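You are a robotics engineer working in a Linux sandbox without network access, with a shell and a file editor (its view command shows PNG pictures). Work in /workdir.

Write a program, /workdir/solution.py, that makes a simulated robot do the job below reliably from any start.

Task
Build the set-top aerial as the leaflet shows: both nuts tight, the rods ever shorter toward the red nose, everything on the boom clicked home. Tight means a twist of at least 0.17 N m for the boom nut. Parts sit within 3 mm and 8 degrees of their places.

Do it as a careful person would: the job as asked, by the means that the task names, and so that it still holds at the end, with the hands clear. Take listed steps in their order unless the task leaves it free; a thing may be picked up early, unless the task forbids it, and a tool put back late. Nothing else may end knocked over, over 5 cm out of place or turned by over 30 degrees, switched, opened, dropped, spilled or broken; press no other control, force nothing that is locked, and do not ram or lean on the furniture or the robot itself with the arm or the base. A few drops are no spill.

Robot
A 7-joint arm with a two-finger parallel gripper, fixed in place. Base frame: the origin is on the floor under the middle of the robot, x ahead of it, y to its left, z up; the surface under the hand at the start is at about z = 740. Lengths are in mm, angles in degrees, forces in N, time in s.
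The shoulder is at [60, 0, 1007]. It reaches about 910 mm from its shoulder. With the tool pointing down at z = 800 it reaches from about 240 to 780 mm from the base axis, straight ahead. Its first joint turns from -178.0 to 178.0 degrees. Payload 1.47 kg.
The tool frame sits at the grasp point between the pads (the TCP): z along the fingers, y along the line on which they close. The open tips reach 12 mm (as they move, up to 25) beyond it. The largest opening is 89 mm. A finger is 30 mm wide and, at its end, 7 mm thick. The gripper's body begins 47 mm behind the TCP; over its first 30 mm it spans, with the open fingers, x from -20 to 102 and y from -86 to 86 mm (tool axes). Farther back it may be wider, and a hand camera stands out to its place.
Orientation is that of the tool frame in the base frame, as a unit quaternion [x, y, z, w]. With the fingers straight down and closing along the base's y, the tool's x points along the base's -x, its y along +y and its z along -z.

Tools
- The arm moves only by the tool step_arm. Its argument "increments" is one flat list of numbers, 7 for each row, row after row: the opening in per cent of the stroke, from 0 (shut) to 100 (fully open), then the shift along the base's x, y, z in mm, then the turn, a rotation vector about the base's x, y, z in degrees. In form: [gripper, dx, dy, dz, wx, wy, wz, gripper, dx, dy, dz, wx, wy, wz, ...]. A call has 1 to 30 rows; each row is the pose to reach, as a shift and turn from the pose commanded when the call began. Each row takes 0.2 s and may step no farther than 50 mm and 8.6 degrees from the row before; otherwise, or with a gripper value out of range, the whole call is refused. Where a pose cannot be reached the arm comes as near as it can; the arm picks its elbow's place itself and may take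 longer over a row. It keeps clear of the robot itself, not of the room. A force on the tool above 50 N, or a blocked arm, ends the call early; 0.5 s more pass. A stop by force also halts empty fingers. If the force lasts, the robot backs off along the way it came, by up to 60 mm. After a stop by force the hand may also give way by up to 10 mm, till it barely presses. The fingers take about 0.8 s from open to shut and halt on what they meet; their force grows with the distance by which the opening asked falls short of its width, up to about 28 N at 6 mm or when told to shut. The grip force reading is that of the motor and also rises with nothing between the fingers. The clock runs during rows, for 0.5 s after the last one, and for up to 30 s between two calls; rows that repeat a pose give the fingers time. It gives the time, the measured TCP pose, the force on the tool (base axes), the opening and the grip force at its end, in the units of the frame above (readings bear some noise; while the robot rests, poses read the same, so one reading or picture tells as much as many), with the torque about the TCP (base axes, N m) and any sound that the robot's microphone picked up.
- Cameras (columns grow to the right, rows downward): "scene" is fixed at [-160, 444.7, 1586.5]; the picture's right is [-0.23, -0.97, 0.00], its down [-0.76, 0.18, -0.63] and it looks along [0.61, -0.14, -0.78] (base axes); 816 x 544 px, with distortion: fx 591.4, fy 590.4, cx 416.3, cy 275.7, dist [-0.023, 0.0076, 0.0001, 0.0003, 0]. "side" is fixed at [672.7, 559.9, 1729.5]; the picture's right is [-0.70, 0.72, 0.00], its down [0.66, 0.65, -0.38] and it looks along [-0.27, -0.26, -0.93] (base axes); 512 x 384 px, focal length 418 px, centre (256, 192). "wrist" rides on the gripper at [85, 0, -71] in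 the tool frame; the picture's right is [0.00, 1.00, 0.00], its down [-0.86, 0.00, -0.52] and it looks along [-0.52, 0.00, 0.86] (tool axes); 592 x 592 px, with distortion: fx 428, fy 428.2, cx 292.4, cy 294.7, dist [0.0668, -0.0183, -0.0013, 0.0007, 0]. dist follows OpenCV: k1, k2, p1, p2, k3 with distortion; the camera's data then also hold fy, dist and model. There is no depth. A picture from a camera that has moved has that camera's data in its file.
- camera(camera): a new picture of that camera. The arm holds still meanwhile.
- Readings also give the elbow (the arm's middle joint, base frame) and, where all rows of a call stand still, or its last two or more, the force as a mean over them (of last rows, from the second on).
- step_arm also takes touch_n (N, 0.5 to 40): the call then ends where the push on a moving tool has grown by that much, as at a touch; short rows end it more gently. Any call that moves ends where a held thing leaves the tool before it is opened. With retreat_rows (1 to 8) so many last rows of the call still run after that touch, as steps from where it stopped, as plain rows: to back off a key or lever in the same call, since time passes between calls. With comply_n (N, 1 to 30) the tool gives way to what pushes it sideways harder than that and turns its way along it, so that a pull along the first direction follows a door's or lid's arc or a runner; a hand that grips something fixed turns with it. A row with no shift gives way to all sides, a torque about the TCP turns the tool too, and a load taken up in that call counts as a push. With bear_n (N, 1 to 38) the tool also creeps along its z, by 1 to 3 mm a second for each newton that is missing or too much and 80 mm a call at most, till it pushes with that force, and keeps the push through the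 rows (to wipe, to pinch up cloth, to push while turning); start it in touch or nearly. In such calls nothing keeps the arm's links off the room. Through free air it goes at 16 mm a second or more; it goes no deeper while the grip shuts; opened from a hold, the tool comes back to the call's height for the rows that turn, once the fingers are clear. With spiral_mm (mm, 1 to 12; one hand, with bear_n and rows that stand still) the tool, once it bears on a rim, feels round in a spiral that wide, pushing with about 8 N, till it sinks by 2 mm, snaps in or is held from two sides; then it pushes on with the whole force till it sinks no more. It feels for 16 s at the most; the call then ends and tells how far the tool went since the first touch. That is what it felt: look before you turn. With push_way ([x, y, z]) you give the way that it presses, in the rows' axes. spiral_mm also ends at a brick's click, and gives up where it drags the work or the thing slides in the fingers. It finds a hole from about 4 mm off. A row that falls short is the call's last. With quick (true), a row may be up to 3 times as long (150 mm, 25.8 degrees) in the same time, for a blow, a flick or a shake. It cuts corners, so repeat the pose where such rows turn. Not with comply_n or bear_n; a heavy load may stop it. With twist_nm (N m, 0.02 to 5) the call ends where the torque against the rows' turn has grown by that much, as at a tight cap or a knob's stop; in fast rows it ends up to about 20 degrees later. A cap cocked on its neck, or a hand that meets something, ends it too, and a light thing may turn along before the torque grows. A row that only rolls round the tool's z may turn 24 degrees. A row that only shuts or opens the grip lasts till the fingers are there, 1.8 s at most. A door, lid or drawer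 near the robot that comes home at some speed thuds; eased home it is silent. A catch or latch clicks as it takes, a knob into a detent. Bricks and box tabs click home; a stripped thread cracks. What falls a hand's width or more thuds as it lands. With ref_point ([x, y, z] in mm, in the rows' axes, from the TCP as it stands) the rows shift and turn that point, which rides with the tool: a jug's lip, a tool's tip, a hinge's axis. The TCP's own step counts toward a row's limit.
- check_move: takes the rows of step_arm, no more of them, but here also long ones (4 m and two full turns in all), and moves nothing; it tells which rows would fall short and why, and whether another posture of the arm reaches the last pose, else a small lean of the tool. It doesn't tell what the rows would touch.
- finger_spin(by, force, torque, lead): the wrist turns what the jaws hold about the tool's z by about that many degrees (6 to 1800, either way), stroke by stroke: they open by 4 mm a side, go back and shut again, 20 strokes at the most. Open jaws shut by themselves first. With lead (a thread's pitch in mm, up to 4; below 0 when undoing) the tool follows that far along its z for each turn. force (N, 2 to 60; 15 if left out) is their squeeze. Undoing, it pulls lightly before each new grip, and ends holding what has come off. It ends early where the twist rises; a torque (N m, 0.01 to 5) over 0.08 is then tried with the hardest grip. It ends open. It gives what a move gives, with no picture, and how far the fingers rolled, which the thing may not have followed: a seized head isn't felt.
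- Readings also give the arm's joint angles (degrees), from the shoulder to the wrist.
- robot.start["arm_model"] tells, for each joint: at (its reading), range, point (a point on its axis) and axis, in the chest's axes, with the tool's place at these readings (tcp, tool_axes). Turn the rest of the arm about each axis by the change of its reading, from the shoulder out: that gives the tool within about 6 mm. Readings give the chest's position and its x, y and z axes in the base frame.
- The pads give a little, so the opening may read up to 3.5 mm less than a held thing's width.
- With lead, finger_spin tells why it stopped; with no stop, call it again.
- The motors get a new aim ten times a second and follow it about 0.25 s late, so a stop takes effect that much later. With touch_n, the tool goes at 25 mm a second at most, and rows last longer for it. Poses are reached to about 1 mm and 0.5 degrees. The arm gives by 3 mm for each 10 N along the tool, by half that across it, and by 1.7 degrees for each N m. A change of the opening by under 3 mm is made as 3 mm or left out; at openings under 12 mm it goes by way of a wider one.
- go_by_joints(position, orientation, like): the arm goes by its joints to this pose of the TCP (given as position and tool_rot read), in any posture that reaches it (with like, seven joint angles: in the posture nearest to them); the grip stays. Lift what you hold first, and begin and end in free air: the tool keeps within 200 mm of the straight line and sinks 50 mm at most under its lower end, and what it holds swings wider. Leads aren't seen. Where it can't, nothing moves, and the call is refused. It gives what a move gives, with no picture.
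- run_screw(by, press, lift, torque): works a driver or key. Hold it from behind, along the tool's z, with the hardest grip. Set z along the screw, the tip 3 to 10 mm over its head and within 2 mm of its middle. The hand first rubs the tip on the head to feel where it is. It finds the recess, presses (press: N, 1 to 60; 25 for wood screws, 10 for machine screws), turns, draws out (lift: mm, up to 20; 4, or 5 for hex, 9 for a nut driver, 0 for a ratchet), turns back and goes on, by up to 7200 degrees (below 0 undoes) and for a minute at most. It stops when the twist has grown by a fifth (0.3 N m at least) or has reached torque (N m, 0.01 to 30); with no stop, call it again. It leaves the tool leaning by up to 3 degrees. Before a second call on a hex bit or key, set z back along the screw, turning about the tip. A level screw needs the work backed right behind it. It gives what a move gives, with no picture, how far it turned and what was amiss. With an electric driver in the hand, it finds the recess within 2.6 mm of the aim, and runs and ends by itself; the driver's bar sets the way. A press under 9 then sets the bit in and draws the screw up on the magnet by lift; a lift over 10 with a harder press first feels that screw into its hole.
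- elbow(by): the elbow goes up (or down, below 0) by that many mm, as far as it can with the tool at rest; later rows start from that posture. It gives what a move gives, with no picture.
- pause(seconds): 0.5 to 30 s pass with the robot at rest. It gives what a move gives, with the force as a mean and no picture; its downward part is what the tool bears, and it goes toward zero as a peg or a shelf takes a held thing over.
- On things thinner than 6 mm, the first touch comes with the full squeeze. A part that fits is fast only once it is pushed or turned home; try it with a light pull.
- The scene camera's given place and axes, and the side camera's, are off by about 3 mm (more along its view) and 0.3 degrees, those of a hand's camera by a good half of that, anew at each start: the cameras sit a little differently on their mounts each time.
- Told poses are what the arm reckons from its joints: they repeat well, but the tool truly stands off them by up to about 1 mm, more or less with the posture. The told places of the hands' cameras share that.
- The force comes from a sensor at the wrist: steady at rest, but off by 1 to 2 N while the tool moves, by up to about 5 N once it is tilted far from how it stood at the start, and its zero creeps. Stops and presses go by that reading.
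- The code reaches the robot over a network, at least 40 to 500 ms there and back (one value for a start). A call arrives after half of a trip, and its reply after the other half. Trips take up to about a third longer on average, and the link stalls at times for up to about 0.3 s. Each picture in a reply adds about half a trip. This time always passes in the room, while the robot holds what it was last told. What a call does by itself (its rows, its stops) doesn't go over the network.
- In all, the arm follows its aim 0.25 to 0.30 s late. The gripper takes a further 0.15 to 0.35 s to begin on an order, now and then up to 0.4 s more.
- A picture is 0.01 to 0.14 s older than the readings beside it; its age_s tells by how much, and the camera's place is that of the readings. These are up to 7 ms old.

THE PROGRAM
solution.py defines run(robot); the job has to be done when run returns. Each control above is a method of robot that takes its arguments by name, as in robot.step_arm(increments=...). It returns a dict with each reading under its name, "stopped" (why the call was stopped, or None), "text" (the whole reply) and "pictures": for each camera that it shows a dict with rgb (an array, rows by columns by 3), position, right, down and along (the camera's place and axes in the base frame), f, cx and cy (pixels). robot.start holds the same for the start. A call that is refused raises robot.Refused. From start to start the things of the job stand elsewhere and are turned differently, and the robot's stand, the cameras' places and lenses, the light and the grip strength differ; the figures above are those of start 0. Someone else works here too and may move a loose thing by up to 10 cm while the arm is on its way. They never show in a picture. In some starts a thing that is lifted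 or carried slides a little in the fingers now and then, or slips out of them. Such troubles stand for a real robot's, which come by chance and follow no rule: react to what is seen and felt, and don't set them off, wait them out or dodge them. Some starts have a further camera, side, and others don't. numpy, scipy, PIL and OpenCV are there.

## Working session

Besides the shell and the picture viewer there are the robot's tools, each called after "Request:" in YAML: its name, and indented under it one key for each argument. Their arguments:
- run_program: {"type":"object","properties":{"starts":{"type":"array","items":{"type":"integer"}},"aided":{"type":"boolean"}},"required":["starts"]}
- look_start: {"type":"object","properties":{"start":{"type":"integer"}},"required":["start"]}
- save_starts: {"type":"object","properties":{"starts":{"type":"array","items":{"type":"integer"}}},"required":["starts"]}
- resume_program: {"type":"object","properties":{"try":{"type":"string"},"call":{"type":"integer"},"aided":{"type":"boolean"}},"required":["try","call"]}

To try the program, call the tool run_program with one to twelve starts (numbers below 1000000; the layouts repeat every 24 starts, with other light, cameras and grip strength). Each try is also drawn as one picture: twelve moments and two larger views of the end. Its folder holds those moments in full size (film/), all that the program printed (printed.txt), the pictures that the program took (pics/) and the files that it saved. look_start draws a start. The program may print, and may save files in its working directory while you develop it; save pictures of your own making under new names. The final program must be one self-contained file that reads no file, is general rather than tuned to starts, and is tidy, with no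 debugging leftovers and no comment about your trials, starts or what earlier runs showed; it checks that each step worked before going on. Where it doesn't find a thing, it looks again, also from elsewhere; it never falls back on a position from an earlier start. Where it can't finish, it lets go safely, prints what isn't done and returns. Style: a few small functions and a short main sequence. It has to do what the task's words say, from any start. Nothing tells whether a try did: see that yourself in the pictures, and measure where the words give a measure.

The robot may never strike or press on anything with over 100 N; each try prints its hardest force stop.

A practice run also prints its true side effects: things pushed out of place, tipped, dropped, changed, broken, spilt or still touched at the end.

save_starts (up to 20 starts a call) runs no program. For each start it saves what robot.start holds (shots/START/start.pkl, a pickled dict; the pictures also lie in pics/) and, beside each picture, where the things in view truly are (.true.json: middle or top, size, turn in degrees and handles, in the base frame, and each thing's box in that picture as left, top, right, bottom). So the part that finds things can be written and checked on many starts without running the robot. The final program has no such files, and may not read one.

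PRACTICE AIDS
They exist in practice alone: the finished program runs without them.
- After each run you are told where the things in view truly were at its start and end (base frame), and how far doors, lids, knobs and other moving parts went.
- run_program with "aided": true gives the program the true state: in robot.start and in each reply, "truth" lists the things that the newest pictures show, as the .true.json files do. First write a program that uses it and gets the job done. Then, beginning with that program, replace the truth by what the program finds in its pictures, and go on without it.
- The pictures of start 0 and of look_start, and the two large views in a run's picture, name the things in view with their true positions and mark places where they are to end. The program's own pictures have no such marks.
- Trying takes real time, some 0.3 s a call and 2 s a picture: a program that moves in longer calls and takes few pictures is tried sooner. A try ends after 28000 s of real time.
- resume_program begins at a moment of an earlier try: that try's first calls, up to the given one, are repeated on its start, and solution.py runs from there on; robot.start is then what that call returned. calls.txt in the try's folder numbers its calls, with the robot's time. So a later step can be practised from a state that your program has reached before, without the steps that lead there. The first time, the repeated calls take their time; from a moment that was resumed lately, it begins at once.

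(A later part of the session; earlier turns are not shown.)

```bash
cd /workdir; cat src/c_vision.py src/d_arm.py
```

```text
# ---------------------------------------------------------------- pictures

def soft(value, edge, width):
    return np.clip((value - edge) / width + 0.5, 0, 1)


class View:
    """One picture with its camera's pose and, once balanced, a map of each part colour."""

    def __init__(self, picture, fingers):
        self.told = np.eye(4)
        self.told[:3] = np.transpose([picture[k] for k in ("right", "down", "along", "position")])
        self.told[:3, :3] = Rotation.from_matrix(self.told[:3, :3]).as_matrix()
        self.pose, self.tool = self.told, self.told @ inv(CAMERA)
        self.focal = np.array([picture["f"], picture.get("fy", picture["f"])], float)
        self.centre = np.array([picture["cx"], picture["cy"]], float)
        self.dist = np.array(picture.get("dist", np.zeros(5)), float)
        self.rgb = cv2.GaussianBlur(picture["rgb"].astype(np.float32), (0, 0), 0.7)
        self.size = np.array(self.rgb.shape[1::-1])
        self.fingers = fingers
        self.maps = {}

    @property
    def eye(self):
        return self.pose[:3, 3]

    def clear(self):
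        """The pixels that the fingers leave free."""
        mask = np.ones(self.size[::-1], np.uint8)
        corners = self.pixels(carry(self.tool, self.fingers.corners)).reshape(8, -1, 2)
        for solid in np.moveaxis(corners, 1, 0):
            cv2.fillConvexPoly(mask, cv2.convexHull(solid.astype(np.int32)), 0)
        return cv2.erode(mask, np.ones((9, 9))) > 0

    def tones(self):
        """Warmth, greenness and lightness of each pixel, as logarithms."""
        red, green, blue = np.moveaxis(np.log(self.rgb + 2), -1, 0)
        return np.dstack([red - blue, green - (red + blue) / 2, (red + green + blue) / 3])

    def board_tone(self):
        """The tone of the largest light blue-grey area, or None."""
        tones = self.tones()[::6, ::6].reshape(-1, 3)
        bluish = tones[(np.abs(tones - (0, 0.06, 4.6)) < (0.28, 0.09, 0.8)).all(1)]
        if len(bluish) < 150:
            return None
        near = (np.abs(bluish[::12, None] - bluish) < (0.06, 0.04, 0.3)).all(2)
        return np.median(bluish[near[near.sum(1).argmax()]], 0)

    def balance(self, board_tone):
        """Makes the colour maps, relative to the board's colour; returns that as seen here."""
        tones = self.tones()
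        sample = tones[::4, ::4].reshape(-1, 3)
        alike = (np.abs(sample - board_tone) < (0.09, 0.05, 0.9)).all(1)
        if alike.mean() > 0.02:
            board_tone = np.array([*board_tone[:2], np.median(sample[alike, 2])])
        warm, green, light = np.moveaxis((tones - board_tone).astype(np.float32), -1, 0)
        grey = soft(warm, 0.12, 0.12) * soft(-warm, -0.47, 0.12) * soft(-green, -0.08, 0.08)
        self.maps = {
            "red": soft(-green, 0.3, 0.15) * soft(warm, 0.6, 0.2),
            "orange": soft(warm, 1.15, 0.3) * soft(green, -0.25, 0.1),
            "blue": soft(-warm, 0.42, 0.2),
            "black": soft(-light, 0.42, 0.2) * soft(warm, 0.08, 0.12) * soft(-warm, -0.75, 0.2)
            * soft(-green, -0.1, 0.1),
            "iron": grey * soft(-light, -0.1, 0.2),
            "metal": np.maximum(grey * soft(light, -0.3, 0.2), soft(light, 0.5, 0.2) * soft(-warm, -0.45, 0.1)),
            "board": soft(-np.abs(warm), -0.14, 0.1) * soft(-np.abs(green), -0.1, 0.08)
            * soft(-light, -0.45, 0.2),
            "wood": soft(warm, 0.55, 0.1) * soft(-warm, -1.1, 0.2) * soft(green, -0.1, 0.1) * soft(light, -0.4, 0.2),
        }
        return board_tone

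    def pixels(self, points):
        local = (np.asarray(points, float) - self.eye) @ self.pose[:3, :3]
        x, y = np.moveaxis(np.clip(local[..., :2] / np.maximum(local[..., 2:], 1), -1.4, 1.4), -1, 0)
        k1, k2, p1, p2, k3 = self.dist
        r2 = x * x + y * y
        gain = 1 + r2 * (k1 + r2 * (k2 + r2 * k3))
        bent = [x * gain + 2 * p1 * x * y + p2 * (r2 + 2 * x * x),
                y * gain + 2 * p2 * x * y + p1 * (r2 + 2 * y * y)]
        return np.stack(bent, -1) * self.focal + self.centre

    def rays(self, pixels):
        matrix = np.array([[self.focal[0], 0, self.centre[0]], [0, self.focal[1], self.centre[1]], Z])
        flat = cv2.undistortPoints(np.reshape(pixels, (-1, 1, 2)).astype(float), matrix, self.dist)[:, 0]
        return unit(np.c_[flat, np.ones(len(flat))] @ self.pose[:3, :3].T)

    def at_height(self, pixels, z):
        rays = self.rays(pixels)
        return self.eye + rays * (z - self.eye[2]) / np.minimum(rays[:, 2:], -0.05)

    def shows(self, points, margin=4):
        """Which points lie in the picture and not behind the fingers."""
        pixels = self.pixels(points)
        shown = ((pixels > margin) & (pixels < self.size - 1 - margin)).all(1)
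        if shown.any():
            to_tool = inv(self.tool)
            shown[shown] = ~self.fingers.hides(carry(to_tool, points[shown]), carry(to_tool, self.eye), 0.5)
        return shown

    def read(self, image, pixels):
        grid = np.asarray(pixels, np.float32).reshape(len(pixels), -1, 2)
        values = cv2.remap(image, grid, None, cv2.INTER_LINEAR, borderMode=cv2.BORDER_REPLICATE)
        return values.reshape(np.shape(pixels)[:-1] + image.shape[2:])


# ---------------------------------------------------------------- fitting shapes to pictures

def match_edges(view, shape, pose, reach, others=()):
    """Looks up to `reach` pixels across each edge of a shape for that edge in the picture.

    Gives the samples' points, their normals in the picture, the offsets found, how sure each is
    and which samples lie on the shape's rim.
    """
    point, out, tangent, colour, rim = shape.outline(carry(inv(pose), view.eye))
    point = carry(pose, point)
    keep = view.shows(point) & (rim if reach > 3 else True)
    for other in others:
        if keep.any():
            back = inv(other.pose)
            keep[keep] = ~other.shape.hides(carry(back, point[keep]), carry(back, view.eye), 0.5)
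    if keep.sum() < 6:
        return None
    point, colour, rim = point[keep], colour[keep], rim[keep]
    pixel = view.pixels(point)
    along = unit(view.pixels(point + tangent[keep] @ pose[:3, :3].T * 0.1) - pixel)
    normal = along[:, ::-1] * (1, -1)
    normal[((view.pixels(point + out[keep] @ pose[:3, :3].T * 0.1) - pixel) * normal).sum(1) < 0] *= -1
    steps = np.arange(-reach - 3, reach + 3.1, 0.5)
    line = pixel[:, None] + steps[:, None] * normal[:, None]
    lines = np.stack([line - 1.2 * along[:, None], line, line + 1.2 * along[:, None]], 2)
    inside = np.zeros(line.shape[:2])
    for name in np.unique(colour):
        inside[colour == name] = view.read(view.maps[name], lines[colour == name]).mean(2)
    drop = sum(inside[:, 6 - k:-6 - k] - inside[:, 6 + k:len(steps) - 6 + k] for k in (2, 4, 6)) / 3
    offsets = steps[6:-6]
    if reach > 3:
        response = np.maximum(drop, 0) * (1 - 0.5 * (offsets / reach) ** 2)
        sure = response.max(1) ** 2
    else:
        rgb = np.sqrt(view.read(view.rgb, lines).mean(2))
        response = np.linalg.norm(rgb[:, 7:-5] - rgb[:, 5:-7], axis=2)
        response *= np.where(rim[:, None], 0.3 + soft(drop, 0.25, 0.4), 1)
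        sure = np.clip((response.max(1) - 0.15) / 0.5, 0, 1) * np.where(rim, 1, 0.5)
    best = np.clip(response.argmax(1), 1, len(offsets) - 2)
    before, peak, after = (response[np.arange(len(best)), best + k] for k in (-1, 0, 1))
    sure = sure * (peak >= np.maximum(before, after))
    found = offsets[best] + 0.25 * np.clip((after - before) / (2 * peak - before - after + 1e-9), -1, 1)
    agree = np.where(rim, inside[:, len(steps) // 2 - 4], np.nan)
    return point, normal, found, sure, agree


def pixel_slopes(view, points, normals, pivot):
    """How far points move along their picture normals per mm and degree of a rigid step."""
    pixel = view.pixels(points)
    slope = np.stack([((view.pixels(points + 0.1 * a) - pixel) * normals).sum(1) for a in (X, Y, Z)], 1) * 10
    return np.c_[slope, np.radians(np.cross(points - pivot, slope))]


def fit(shape, guess, views, slack, reaches, others=(), axes=np.eye(4)):
    """Moves a shape from a guess till its edges lie on those in the views.

    `slack` tells how far it is likely to be off: three shifts and three turns along the axes.
    Gives the pose and a score from 0 to 1.
    """
    frame = np.kron(np.eye(2), axes[:3, :3])
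    pose, moved, prior = guess, np.zeros(6), frame / np.square(slack) @ frame.T
    for reach in reaches:
        pivot = carry(pose, shape.middle)
        found = [(view, match_edges(view, shape, pose, reach, others)) for view in views]
        found = [(pixel_slopes(view, *match[:2], pivot), *match[2:]) for view, match in found if match]
        if not found:
            return guess, 0.0
        slopes, offsets, sure, agree = (np.concatenate(column) for column in zip(*found))
        step, noise = np.zeros(6), max(reach / 3, 0.5)
        for width in (3 * noise, 2 * noise, noise, noise):
            left = offsets - slopes @ step
            weighted = slopes.T * sure / (1 + (left / width) ** 2) ** 2 / (3 * noise) ** 2
            step = np.linalg.solve(weighted @ slopes + prior, weighted @ offsets - prior @ moved)
        pose, moved = nudge(pose, step, pivot), moved + step
    rim = ~np.isnan(agree)
    if rim.sum() < 12:
        return pose, 0.0
    on_edge = np.minimum(2 * sure, 1) * np.exp(-(offsets - slopes @ step) ** 2 / 2)
    return pose, float(np.mean(on_edge[rim] * (0.3 + 0.7 * agree[rim])))


# ---------------------------------------------------------------- the arm

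JOINT_ROOM = np.array([[5, 5, 5, 42, 60, 105, 20], [5, 5, 5, 8, 60, 25, 20]])


def pose_of(reading):
    pose = shift(reading["position"])
    pose[:3, :3] = Rotation.from_quat(reading["tool_rot"]).as_matrix()
    return pose


def opening(gap):
    """A gap between the fingers in per cent of their stroke."""
    return float(np.clip(gap / 0.889, 0, 100))


def down(yaw):
    """The tool pointing straight down, its camera on the side opposite to this heading."""
    return turn(Z, yaw) @ np.diag([-1.0, 1, -1, 1])


class Kinematics:
    """Tells the joint angles for a pose of the tool, with the elbow upright."""

    def __init__(self, start):
        model, chest = start["arm_model"], shift(start["chest position"])
        chest[:3, :3] = np.transpose(start["chest axes"])
        self.zero, self.limits = np.array(model["at"]), np.array(model["range"])
        self.points, self.axes = carry(chest, model["point"]), unit(np.array(model["axis"]) @ chest[:3, :3].T)
        self.tool = shift(model["tcp"])
        self.tool[:3, :3] = Rotation.from_matrix(np.transpose(model["tool_axes"])).as_matrix()
        self.tool, self.shoulder = chest @ self.tool, self.points[1]

    def forward(self, joints):
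        """The tool's pose, and its motion per degree of each joint."""
        pose, points, axes = np.eye(4), [], []
        for point, axis, degrees in zip(self.points, self.axes, joints - self.zero):
            points.append(carry(pose, point))
            axes.append(pose[:3, :3] @ axis)
            step = turn(axis, degrees)
            step[:3, 3] = point - step[:3, :3] @ point
            pose = pose @ step
        pose = pose @ self.tool
        return pose, np.c_[np.radians(np.cross(axes, pose[:3, 3] - points)), axes].T

    def solve(self, pose):
        """Joint angles with room to spare on all sides, or None."""
        bearing = heading(pose[:3, 3] - 200 * pose[:3, 2] - self.shoulder)
        joints = np.array([bearing, 20, 0, 100, 0, 80, 0.0])
        joints[6] = heading(self.forward(joints)[0][:3, :3].T @ pose[:3, 0])
        free, weight = [0, 1, 3, 4, 5, 6], np.array([1, 1, 1, 4, 4, 4])
        for _ in range(25):
            reached, slopes = self.forward(joints)
            error = np.r_[pose[:3, 3] - reached[:3, 3], turn_between(reached, pose)] * weight
            if norm(error) < 0.5:
                joints[6] = wrap(joints[6])
                inside = (joints > self.limits[:, 0] + JOINT_ROOM[0]) & (joints < self.limits[:, 1] - JOINT_ROOM[1])
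                return joints if inside.all() else None
            slopes = slopes[:, free] * weight[:, None]
            step = np.linalg.solve(slopes.T @ slopes + 0.02 * np.eye(6), slopes.T @ error)
            joints[free] += step * min(1, 25 / np.abs(step).max())
        return None


def between(start, end, pace):
    """Poses along the straight way from one pose to another, at most `pace` mm and 8 degrees apart."""
    step = np.r_[end[:3, 3] - start[:3, 3], turn_between(start, end)]
    count = int(np.ceil(max(norm(step[:3]) / pace, norm(step[3:]) / 8) - 0.001))
    return [nudge(start, step * (k + 1) / count, start[:3, 3]) for k in range(count)]


class Arm:
    """Moves the tool through poses and keeps the latest readings."""

    def __init__(self, robot):
        self.robot, self.kinematics = robot, Kinematics(robot.start)
        self.reading, self.aim, self.opening = robot.start, pose_of(robot.start), 100
        self.load, self.sounds = np.zeros((0, 3)), []

    @property
    def pose(self):
        return pose_of(self.reading)

    @property
    def gap(self):
        return self.reading["finger_gap"]

    @property
    def force(self):
        return np.array(self.reading.get("mean force", self.reading["force"]))

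    def call(self, control, **arguments):
        """Runs a control that ends wherever it ends."""
        try:
            self.reading = getattr(self.robot, control)(**arguments)
        except self.robot.Refused as refusal:
            raise Setback(f"{control} was refused") from refusal
        self.aim = self.pose
        self.sounds += re.findall(r"[a-z]+", str(self.reading.get("heard", "")))
        return self.reading

    def heard(self, *sounds):
        return any(sound in self.sounds for sound in sounds)

    def rows(self, poses, **options):
        """Runs one row for each pose; tells why that was stopped, if it was."""
        steps = [[self.opening, *(pose[:3, 3] - self.aim[:3, 3]), *turn_between(self.aim, pose)] for pose in poses]
        self.call("step_arm", increments=np.round(steps, 3).ravel().tolist(), **options)
        if not self.reading["stopped"] and "bear_n" not in options and "comply_n" not in options:
            self.aim = poses[-1]
        return self.reading["stopped"]

    def move(self, *stations, pace=45, **options):
        """Goes in straight lines through the stations; tells why that was stopped, if it was."""
        poses = [pose for a, b in zip((self.aim, *stations), stations) for pose in between(a, b, pace)]
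        for first in range(0, len(poses), 20):
            if stopped := self.rows(poses[first:first + 20], **options):
                return stopped
        return None

    def fingers(self, gap):
        """Opens or shuts the fingers where the tool stands."""
        self.opening = opening(gap)
        self.rows([self.aim] * 3)

    def bearing(self, point):
        return heading(point - self.kinematics.shoulder)

    def reaches(self, pose):
        return self.kinematics.solve(pose) is not None

    def raised(self, pose, height):
        """The pose lifted, if need be, till the hand and what it holds are above a height."""
        lowest = carry(pose, np.r_[hand_shape(20).corners, hand_shape(89).corners, self.load])[:, 2].min()
        return shift(Z * max(height - lowest, 0)) @ pose

    def follow(self, *stations, **options):
        """Goes to each station in turn, where nothing should be in the way."""
        for station in stations:
            if self.move(station, **options) or norm(self.pose[:3, 3] - station[:3, 3]) > 5:
                raise Setback("the hand was stopped on its way")

    def overhead(self, pose, height):
        """A reachable pose over this one, above a height, with its joint angles; or None."""
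        above = self.raised(pose, height)
        inward = shift(-8 * unit((pose[:3, 3] - self.kinematics.shoulder) * (1, 1, 0)))
        for _ in range(6):
            if (joints := self.kinematics.solve(above)) is not None:
                return above, joints
            above = inward @ above
        return None

    def travel(self, target, height):
        """Goes to a pose by a way that stays above a height and within the joints' ranges."""
        if not (goal := self.overhead(target, height)):
            raise Setback("a pose is out of reach")
        self.follow((self.overhead(self.aim, height) or [self.raised(self.aim, height)])[0])
        (above, end), start = goal, np.array(self.reading["joint angles"])
        count = int(np.abs(end - start).max() / 25) + 1
        way = [self.kinematics.forward(start + (end - start) * k / count)[0] for k in range(1, count)]
        if self.move(*(self.raised(pose, height) for pose in way), above):
            raise Setback("the hand was stopped on its way")
        if abs(self.reading["joint angles"][4] - end[4]) > 12:
            with contextlib.suppress(Setback):
                self.call("elbow", by=60)
        self.follow(target)

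    def picture(self):
        return View(self.robot.camera(camera="wrist")["pictures"]["wrist"], Shape(finger_solids(self.gap)))
```

```bash
cd /workdir; cat src/e_bench.py src/f_find.py
```

```text
# ---------------------------------------------------------------- the work table

CELL = 3
SURROUND = 130
TABLE, BOARD_THICKNESS, BATTEN = 740, 8, 8
LEAFLET_SLOPE = np.radians(57)
GROUND = np.stack(np.meshgrid(np.arange(-300, 1000, CELL), np.arange(-900, 1000, CELL)), -1).astype(float)


def at_level(points, z):
    return np.concatenate([points[..., :2], np.full(points.shape[:-1] + (1,), float(z))], -1)


def colour_at(views, colour, points):
    """How much of a colour each view shows at each point; nan where it doesn't show the point."""
    flat = points.reshape(-1, 3)
    amounts = np.full((len(views), len(flat)), np.nan, np.float32)
    for amount, view in zip(amounts, views):
        pixels = np.rint(view.pixels(flat)).astype(int)
        shown = ((pixels >= 0) & (pixels < view.size)).all(1)
        columns, rows = pixels[shown].T
        amount[shown] = np.where(view.clear[rows, columns], view.maps[colour][rows, columns], np.nan)
    return amounts.reshape(len(views), *points.shape[:-1])


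def agreed(views, colour, points):
    """How far the views agree that these points have a colour."""
    amounts = colour_at(views, colour, points)
    return np.nansum(amounts, 0) / (np.isfinite(amounts).sum(0) + 0.3)


def disc(diameter):
    return cv2.getStructuringElement(cv2.MORPH_ELLIPSE, (int(diameter / CELL) | 1,) * 2)


def largest_patch(mask):
    count, labels, stats, _ = cv2.connectedComponentsWithStats(mask.astype(np.uint8))
    return (labels == 1 + stats[1:, cv2.CC_STAT_AREA].argmax()) if count > 1 else mask > 0


def rectangle(points, z):
    """The pose, x along the longer side, and the half sides of the rectangle round points."""
    middle, sides, yaw = cv2.minAreaRect(points[:, :2].astype(np.float32))
    return shift(*middle, z) @ turn(Z, yaw + 90 * (sides[1] > sides[0])), np.sort(sides)[::-1] / 2


class Board:
    """The blue board that the kit lies on; its y points away from the robot."""

    half = np.array([360.0, 163.0])

    def __init__(self, views, top):
        amounts = colour_at(views, "board", at_level(GROUND, top))
        blue = (np.nansum(amounts - 0.4, 0) / (np.isfinite(amounts).sum(0) + 0.5)).astype(np.float32)
        rough = max(self.match(blue, yaw) for yaw in range(0, 180, 3))[1]
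        rating, yaw, cell = max(self.match(blue, rough + change) for change in np.arange(-2, 2.1, 0.25))
        NOTE("board", round(rating), yaw)
        if rating < 150:
            raise Setback("the board is not in sight")
        self.pose, self.top = shift(*GROUND.reshape(-1, 2)[cell], 0) @ turn(Z, yaw), top
        self.pose = self.pose @ turn(Z, 180 * (self.pose[:2, 1] @ self.pose[:2, 3] < 0))

    def match(self, blue, yaw):
        """Where on a map of blueness the board's outline, turned so, fits best: rating, turn and cell."""
        offsets = np.stack(np.meshgrid(*[np.arange(-414, 415, CELL)] * 2), -1) @ turn(Z, yaw)[:2, :2]
        outside = (np.abs(offsets) - self.half).max(-1)
        template = np.where(np.abs(outside) < 15, -np.clip(outside / CELL, -1, 1), 0.05 * (outside < 0))
        rating = cv2.filter2D(blue, -1, template.astype(np.float32), borderType=cv2.BORDER_CONSTANT)
        return rating.max(), yaw, rating.argmax()

    def overhang(self, points):
        """How far points lie outside the board's rim; below 0 inside."""
        return (np.abs(carry(inv(self.pose), points)[..., :2]) - self.half).max(-1)

    def before_leaflet(self, points):
        """How far points stay in front of the leaflet, which leans back from behind the board."""
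        x, y, z = carry(inv(self.pose), points).T
        ahead = (self.half[1] + 20 - y) * np.sin(LEAFLET_SLOPE) + (z - TABLE) * np.cos(LEAFLET_SLOPE)
        return ahead[np.abs(x) < 260].min(initial=99)

    def floor(self, points):
        return self.top - BOARD_THICKNESS * (self.overhang(points) > 0)

    def area(self, margin, spacing=CELL):
        """A grid of points over the board and so far round it."""
        x, y = (np.arange(-half - margin, half + margin + 1, spacing) for half in self.half)
        return carry(self.pose, np.stack(np.meshgrid(x, y, self.top), -1)[:, :, 0])


def lookouts(arm, point, distance, bearings):
    """For each bearing, counted from the arm's, a reachable pose whose camera faces the point."""
    poses = []
    for bearing in bearings:
        for lean in (0, -15, 15, -30):
            attitude = down(arm.bearing(point) + bearing) @ turn(Y, lean)
            camera = attitude @ CAMERA
            pose = shift(point - distance * camera[:3, 2] - camera[:3, 3]) @ attitude
            if arm.reaches(pose):
                poses.append(pose)
                break
    return poses


# ---------------------------------------------------------------- where parts may be

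def caps(views, board):
    """The places of small red patches, where their rays from several views meet."""
    rays, owners = [], []
    for k, view in enumerate(views):
        _, _, stats, centres = cv2.connectedComponentsWithStats(((view.maps["red"] > 0.5) & view.clear).view(np.uint8))
        centres = centres[1:][stats[1:, cv2.CC_STAT_AREA] >= 8]
        if len(centres):
            near = board.overhang(view.at_height(centres, board.top + 14)) < SURROUND
            rays += list(view.rays(centres)[near])
            owners += [k] * near.sum()
    rays, owners = np.reshape(rays, (-1, 3)), np.array(owners, int)
    eyes, heights = np.array([view.eye for view in views])[owners], np.arange(-6.0, 124)
    found = []
    for eye, ray in zip(eyes, rays):
        points = eye + ray * ((board.top + heights - eye[2]) / ray[2])[:, None]
        near = np.maximum(1 - (np.cross(points[:, None] - eyes, rays) ** 2).sum(2) / 3.5 ** 2, 0)
        votes = sum(near[:, owners == k].max(1) for k in set(owners)) - np.abs(heights - 14) / 200
        found.append((votes.max(), points[votes.argmax()]))
    return distinct(found, 6)


def distinct(rated_points, spacing):
    """The best of (rating, point) pairs that lie some way apart, best first."""
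    kept = []
    for _, point in sorted(rated_points, key=lambda pair: -pair[0]):
        if all(norm(point - other) > spacing for other in kept):
            kept.append(point)
    return kept


def lumps(views, colour, board, width):
    """The middles of lumps of a colour about this wide, at any height."""
    area, found = board.area(SURROUND), []
    for z in board.top + np.array([0, 9, 19, 29, 45, 65, 78, 92]):
        level = agreed(views, colour, at_level(area, z)).astype(np.float32)
        inner, outer = (cv2.GaussianBlur(level, (0, 0), width / CELL * k) for k in (0.25, 0.9))
        rating = inner - outer
        peaks = (rating == cv2.dilate(rating, disc(width))) & (inner > 0.55) & (rating > 0.2)
        found += zip(inner[peaks] + rating[peaks], at_level(area[peaks], z))
    return distinct(found, width)


def along(origin, way):
    """A pose whose y points this way and whose x is level."""
    pose, across = shift(origin), unit(np.cross(way, Z))
    pose[:3, :3] = np.transpose([across, unit(way), np.cross(across, unit(way))])
    return pose


def bar_guesses(name, views, board, known):
    length, height = (270, 22.6) if name == "reflector" else (RODS[name], BAR_HEIGHT)
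    for one, two in itertools.combinations(caps(views, board), 2):
        if abs(norm(two - one) - (length - 5.5)) < 5:
            line = one + (two - one) * np.r_[0.06:0.36:8j, 0.64:0.94:8j][:, None]
            if agreed(views, "metal", line).mean() > 0.4:
                for roll in (0, 90, 180, 270):
                    yield along((one + two) / 2, two - one) @ turn(Y, roll) @ shift(0, 0, -height)


def boom_guesses(name, views, board, known):
    ways = np.array([turn(Z, yaw) @ turn(Y, pitch) for yaw in range(0, 360, 2) for pitch in (0, -5, 5)])
    stripe = np.stack(np.meshgrid(np.linspace(-365, -20, 12), (0, -19, 19), 0), -1).reshape(3, 12, 3)
    found = []
    for nose in caps(views, board):
        metal = agreed(views, "metal", nose + np.einsum("wij,skj->wski", ways[:, :3, :3], stripe)).mean(2)
        rating = metal[:, 0] - metal[:, 1:].mean(1)
        found.append((rating.max(), shift(nose) @ ways[rating.argmax()]))
    for _, pose in sorted(found, key=lambda pair: -pair[0])[:3]:
        yield from (pose @ turn(X, roll) @ shift(-190, 0, -9) for roll in (0, 90))


def foot_guesses(name, views, board, known):
    area = board.area(0)
    dark = agreed(views, "iron", at_level(area, board.top + PLATE_TOP)) > 0.5
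    dark = cv2.morphologyEx(dark.view(np.uint8), cv2.MORPH_CLOSE, disc(9))
    patch = largest_patch(cv2.morphologyEx(dark, cv2.MORPH_OPEN, disc(45)))
    if patch.any():
        yield rectangle(area[patch], board.top)[0]


def lump_guesses(name, views, board, known):
    shape = SHAPES[name]
    if shape.round[0].any():
        attitudes = [turn(X, roll) for roll in ((0,) if name in EITHER_WAY_UP else (0, 180))]
        attitudes += [turn(Z, yaw) @ turn(Y, 90) for yaw in range(0, 360, 30)]
    else:
        attitudes = [turn(Z, yaw) @ turn(X, roll) for roll in (0, 180) for yaw in range(0, 180, 30)]
        attitudes += [turn(Z, yaw) @ turn(axis, 90) for axis in (X, Y) for yaw in range(0, 360, 30)]
    middles = lumps(views, shape.colours[0], board, 22)
    for middle in [point for point in middles if not any(part.covers(point, 3) for part in known)][:6]:
        yield from (shift(middle) @ attitude @ shift(-shape.core) for attitude in attitudes)


def guesses(name, views, board, known):
    """Rough poses of a part that the views suggest, leaving out the places of known parts."""
    finder = {"foot": foot_guesses, "boom": boom_guesses, "reflector": bar_guesses}.get(name, lump_guesses)
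    poses = (bar_guesses if name in RODS else finder)(name, views, board, known)
    return [pose for pose in poses if not any(part.covers(carry(pose, SHAPES[name].core), 1) for part in known)]


def closest(views, point, count):
    """The views that show a point from the least distance."""
    showing = [view for view in views if view.shows(point[None], 25)[0]]
    return sorted(showing or views, key=lambda view: norm(view.eye - point))[:count]


def dropped(shape, pose, floors):
    """The pose moved up or down onto the nearest of the floors."""
    drops = np.asarray(floors) - carry(pose, shape.cloud)[:, 2].min()
    return shift(Z * drops[np.abs(drops).argmin()]) @ pose


def settled(shape, pose, floors):
    """The pose tipped onto its nearest face, on the nearest of the floors."""
    up = pose[:3, np.abs(pose[2, :3]).argmax()]
    return dropped(shape, righted(pose, up * np.sign(up[2]), carry(pose, shape.middle)), floors)
```

```bash
cd /workdir; cat src/g_world.py
```

```text
# ---------------------------------------------------------------- what is known of the scene

ROUGH = (8, 8, 8, 15, 15, 20)
ON_FLOOR = (4, 4, 0.05, 0.01, 0.01, 6)
FINE = (3, 2, 1.5, 1.5)
CLOSE = (12, 8, 5, 3, 2.5, 2, 2)
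GOOD_FIT, TIPPED, LEANING = 0.25, 0.85, 0.7


class Part:
    def __init__(self, name):
        self.name, self.shape, self.has_bar = name, SHAPES[name], name in (*RODS, "reflector")
        self.pose, self.flat, self.doubted, self.mounted = None, False, False, name == "foot"

    @property
    def place(self):
        return carry(self.pose, self.shape.core)

    @property
    def cloud(self):
        return carry(self.pose, self.shape.cloud)

    def covers(self, point, margin):
        return self.shape.distances(carry(inv(self.pose), [point])).min() < margin


class Scene:
    """The parts and the board, measured with the hand camera."""

    def __init__(self, arm):
        self.arm, self.board, self.tone, self.in_hand = arm, None, None, None
        self.mounting, self.fixtures = np.eye(4), np.zeros((0, 3))
        self.parts = [Part(name) for name in ("foot", "boom", "reflector", *RODS, "box", "lid",
                                              "nut", "nut", "pillar", "pillar")]
        self.foot = self.parts[0]

    def named(self, name):
        return [part for part in self.parts if part.name == name]

    def known(self, but=()):
        return [part for part in self.parts if part.pose is not None and part not in (*but, self.in_hand)]

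    def near(self, point, but):
        """The known parts that might hide something at a point."""
        return [part for part in self.known(but) if part.covers(point, 70)]

    def detect(self, parts, views):
        """Looks for parts anywhere in the views; those that aren't found are left without a pose."""
        for part in parts:
            part.pose, part.doubted = None, False
        for name in dict.fromkeys(part.name for part in parts):
            shape, tried = SHAPES[name], []
            for guess in guesses(name, views, self.board, self.known()):
                tried.append(fit(shape, guess, closest(views, carry(guess, shape.core), 3), ROUGH, (10, 6, 4, 2.5)))
            tried.sort(key=lambda pair: -pair[1] * (LEANING if self.laid_flat(name, pair[0]) is None else 1))
            for part in (part for part in parts if part.name == name):
                free = [pose for pose, _ in tried
                        if not any(other.covers(carry(pose, shape.core), 2) for other in self.known())]
                fits = [self.measure(part, pose, views) for pose in free[:6]]
                fits = [result for result in fits if not self.clashes(carry(result[0], shape.cloud))]
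                pose, score, flat = max(fits, key=lambda result: result[1], default=(None, 0, False))
                part.pose, part.flat = (pose if score > GOOD_FIT else None), flat
                NOTE("detect", name, round(score, 2), flat, WHERE(self, part))

    def clashes(self, points):
        """Whether some points lie well inside the board, the leaflet or a known part."""
        sunk = (points[:, 2] < self.board.top - 4) & (self.board.overhang(points) < -8)
        return (sunk.any() or self.board.before_leaflet(points.mean(0)[None]) < -8
                or any(part.shape.distances(carry(inv(part.pose), points)).min() < -3.5 for part in self.known()))

    def floors(self, name):
        return self.board.top + np.array([0, -BOARD_THICKNESS, *[BATTEN] * (name == "boom")])

    def laid_flat(self, name, pose):
        """The pose laid flat on a floor, if it nearly lies so; else None."""
        flat, corners = settled(SHAPES[name], pose, self.floors(name)), SHAPES[name].corners
        return flat if np.abs(carry(flat, corners) - carry(pose, corners))[:, 2].max() < 4.5 else None

    def measure(self, part, guess, views):
        """Fits a part in several views; gives its pose, the score and whether it lies flat."""
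        place = carry(guess, part.shape.core)
        views, others = closest(views, place, 5), self.near(place, [part])
        pose, score = fit(part.shape, guess, views, ROUGH, (4, *FINE), others)
        if (flat := self.laid_flat(part.name, pose)) is not None:
            flat, flat_score = fit(part.shape, flat, views, ON_FLOOR, (3, *FINE), others)
            if flat_score > LEANING * score:
                return flat, flat_score * (1 if is_upright(flat) else TIPPED), True
        grounded = dropped(part.shape, pose, self.floors(part.name))
        return (grounded if abs(grounded[2, 3] - pose[2, 3]) < 3.5 else pose), LEANING * score, False

    def calibrate(self, views):
        """Finds how the camera sits on the hand, by making all views agree on the parts."""
        parts = self.known()
        slack = np.concatenate([(3, 3, 3, 0.3, 0.3, 0.3), *[ON_FLOOR if part.flat else ROUGH for part in parts],
                                *[(0.3, 0.3, 0.3, 0.08, 0.08, 0.08)] * len(views)])
        state, first = np.zeros(len(slack)), 6 + 6 * len(parts)
        for reach in (4, 3, 2, 2, 1.5, 1.5):
            normal, pull = np.diag(slack ** -2.0), -state / slack ** 2
            for (i, part), (j, view) in itertools.product(enumerate(parts), enumerate(views)):
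                if match := match_edges(view, part.shape, part.pose, reach, self.near(part.place, [part])):
                    points, normals, offsets, sure, _ = match
                    eye = -pixel_slopes(view, points, normals, view.eye)
                    slopes = np.c_[eye[:, :3] @ view.pose[:3, :3], eye[:, 3:] @ view.pose[:3, :3],
                                   pixel_slopes(view, points, normals, part.place), eye]
                    index = np.r_[0:6, 6 + 6 * i:12 + 6 * i, first + 6 * j:first + 6 * j + 6]
                    weighted = slopes.T * sure / (1 + (offsets / (reach / 2)) ** 2) ** 2 / 2
                    normal[np.ix_(index, index)] += weighted @ slopes
                    pull[index] += weighted @ offsets
            step = np.linalg.solve(normal, pull)
            state += step
            self.mounting = shift(state[:3]) @ turn(state[3:6])
            for part, move in zip(parts, step[6:first].reshape(-1, 6)):
                part.pose = nudge(part.pose, move, part.place)
            for view, stray in zip(views, state[first:].reshape(-1, 6)):
                view.pose = nudge(view.told @ self.mounting, stray, view.told[:3, 3])

    @property
    def ceiling(self):
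        """The height above which the hand can go anywhere."""
        tops = [carry(part.pose, part.shape.corners)[:, 2].max() for part in self.known()]
        return max(tops + [self.board.top + STUD_TOP]) + 15

    def look(self):
        view = self.arm.picture()
        view.pose = view.told @ self.mounting
        self.tone = view.balance(self.tone)
        return view

    def look_at(self, point, distance, bearings, most=3):
        views = []
        for pose in lookouts(self.arm, point, distance, bearings)[:most]:
            self.arm.travel(pose, self.ceiling + 20)
            views.append(self.look())
        return views

    def sweep(self, distance, bearings):
        """Views of the whole board and what is round it."""
        return [view for k, x in enumerate((-0.78, 0, 0.78)) for view in self.look_at(
            carry(self.board.pose, (x * self.board.half[0], 0, self.board.top)), distance, bearings[::(-1) ** k])]

    def strayed(self, views, but):
        """Measures anew the loose parts that the views show; gives those that have left their places."""
        for part in self.known(but):
            if not part.mounted and sum(view.shows(part.place[None], 25)[0] for view in views) > 1:
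                pose, score, flat = self.measure(part, part.pose, views)
                if score < 1.5 * GOOD_FIT:
                    NOTE("strayed", part.name, round(score, 2))
                    yield part
                else:
                    part.pose, part.flat = pose, flat

    def search(self, parts):
        """Looks for parts round their last places, and then everywhere from new sides."""
        places = [part.place for part in parts if part.pose is not None]
        views = [view for place in distinct([(0, place) for place in places], 60)
                 for view in self.look_at(place, 330, (-50, -310, -180, -100, -260))]
        parts = [*parts, *self.strayed(views, parts)]
        for distance, bearings in ((400, (-45, -315)), (340, (-110, -250)), (460, (-25, -180, -335)), (0, ())):
            if views:
                self.detect(parts, views)
            if not (parts := [part for part in parts if part.pose is None]) or not bearings:
                return
            views += self.sweep(distance, bearings)

    def find_aerial(self):
        """Looks for the foot where it has been shifted to; what is mounted goes with it."""
        foot = self.foot
        views = self.look_at(foot.place, 400, (-50, -310, -180, -100, -260))
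        tried = [foot.pose, *foot_guesses("foot", views, self.board, ())]
        pose, score = max((fit(foot.shape, guess, views, (15, 15, *ON_FLOOR[2:]), (24, 16, *CLOSE)) for guess in tried),
                          key=lambda result: result[1])
        NOTE("aerial", round(score, 2), (pose - foot.pose)[:3, 3].round(1))
        if score > GOOD_FIT:
            self.move(foot, pose @ turn(Z, 180 * (pose[:3, 0] @ foot.pose[:3, 0] < 0)))
        for part in self.parts:
            part.doubted &= not part.mounted

    def move(self, part, pose):
        """Notes a part's new pose; the rest of the aerial goes with a mounted part."""
        change = pose @ inv(part.pose)
        for other in self.known():
            if other is part or (part.mounted and other.mounted):
                other.pose = change @ other.pose

    def sight(self, part, view, slack):
        """Fits a part, with what is mounted on it, to one close view; it has to show near its place."""
        shape, group = part.shape, [part]
        for other in self.known([part]):
            if part.mounted and other.mounted and other.pose[2, 3] > part.pose[2, 3]:
                shape = shape.joined(other.shape, carry(inv(part.pose), other.pose[:3, 3]))
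                group.append(other)
        others = self.near(part.place, group) + [other for other in self.parts if other is self.in_hand]
        pose, score = fit(shape, part.pose, [view], slack, CLOSE, others)
        NOTE("sight", part.name, round(score, 2), (carry(pose, part.shape.core) - part.place).round(2), turn_between(part.pose, pose).round(2))
        if score < GOOD_FIT or norm(carry(pose, part.shape.core) - part.place) > 6:
            part.doubted = True
            raise Setback(f"the {part.name} is not where it should be")
        return pose

    def refresh(self, part, view):
        self.move(part, self.sight(part, view, ON_FLOOR if part.flat else (3, 3, 0.7, 2, 2, 3)))

    def measure_hold(self, hold, view):
        """Where the held part is in the tool's frame; it may have slid in the fingers."""
        tool, shape = view.tool, self.in_hand.shape
        firm, slid = (fit(shape, tool @ hold, [view], slack, reaches, axes=tool) for slack, reaches in (
            ((1.5, 1, 0.3, 0.1, 0.3, 0.1), CLOSE), ((6, 1, 6, 0.3, 12, 0.3), (24, 16, *CLOSE))))
        apart = np.abs(carry(firm[0], shape.corners) - carry(slid[0], shape.corners)).max()
        pose, score = slid if apart > 2.5 and slid[1] > firm[1] + 0.1 else firm
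        NOTE("hold", self.in_hand.name, "slid" if pose is slid[0] else "firm", *((round(r[1], 2), (inv(tool) @ r[0] - hold)[:3, 3].round(2), turn_between(hold, inv(tool) @ r[0]).round(1)) for r in (firm, slid)))
        if score < GOOD_FIT:
            raise Setback("it does not sit in the fingers as it should")
        self.in_hand.pose = pose
        return inv(tool) @ pose

    def note_fixtures(self, views):
        """Notes the board's rim and the wooden battens on it as things to keep clear of."""
        area = self.board.area(0)
        wood = agreed(views, "wood", area + Z * BATTEN) > 0.5
        wood = cv2.morphologyEx(wood.view(np.uint8), cv2.MORPH_OPEN, disc(9)) > 0
        inside = self.board.overhang(area)
        self.fixtures = np.r_[area[wood & (inside < -10)] + Z * BATTEN, area[inside > -CELL / 2 - 1]]

    def find_board(self):
        """Finds the board from the first picture and a look round from high above it."""
        arm, shoulder = self.arm, self.arm.kinematics.shoulder
        views, place = [View(arm.robot.start["pictures"]["wrist"], Shape(finger_solids(arm.gap)))], arm.pose[:3, 3]
        self.tone = views[0].board_tone()
        if self.tone is not None:
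            views[0].balance(self.tone)
            with contextlib.suppress(Setback):
                place = Board(views, TABLE).pose[:3, 3]
        out = (place - shoulder) * (1, 1, 0)
        place = at_level(shoulder + unit(out) * np.clip(norm(out), 350, 520), TABLE + 350)
        poses = [shift(place) @ down(arm.bearing(place) + bearing) for bearing in (-60, -180, -300)]
        with contextlib.suppress(Setback):
            arm.call("go_by_joints", position=place.tolist(), like=arm.kinematics.solve(poses[0]).tolist(),
                     orientation=Rotation.from_matrix(poses[0][:3, :3]).as_quat().tolist())
        for pose in poses:
            arm.travel(pose, TABLE + 200)
            views.append(arm.picture())
        tones = [tone for view in views if (tone := view.board_tone()) is not None]
        if not tones:
            raise Setback("the board is not in sight")
        self.tone = np.median(tones, 0)
        for view in views:
            view.balance(self.tone)
        self.board = Board(views, TABLE + BOARD_THICKNESS)
        return views

    def feel_board(self):
        """Touches a bare spot of the board to learn its height."""
        arm, spot = self.arm, Room(self, None).spots[0]
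        pose = shift(spot + Z * tip_reach(20)) @ down(arm.bearing(spot) - 180)
        arm.opening = opening(20)
        arm.travel(shift(Z * 12) @ pose, self.ceiling)
        arm.move(shift(Z * -12) @ pose, pace=2, touch_n=3)
        rise = arm.pose[2, 3] - pose[2, 3]
        NOTE("board", rise)
        arm.follow(shift(Z * 20) @ arm.aim)
        if abs(rise) < 4:
            self.board.top += rise
            for part in self.known():
                part.pose = shift(Z * rise) @ part.pose

    def survey(self):
        """Finds the board and the parts, and calibrates the camera on them."""
        views = self.find_board()
        for _ in range(2):
            middle = self.board.pose[:3, 3]
            views += self.sweep(380, (-305, -55))
            self.board = Board(views, self.board.top)
            if norm(self.board.pose[:3, 3] - middle) < 50:
                break
        self.detect(self.parts, views)
        self.note_fixtures(views)
        self.feel_board()
        self.calibrate(views)
        self.detect([part for part in self.parts if not part.flat], views)
        self.search([part for part in self.parts if part.pose is None or not (part.flat and is_upright(part.pose))])
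        if self.foot.pose is None:
            raise GiveUp("the foot is nowhere to be seen")
        self.foot.pose = self.foot.pose @ turn(Z, 180 * (self.foot.pose[:3, 0] @ self.board.pose[:3, 0] < 0))
```

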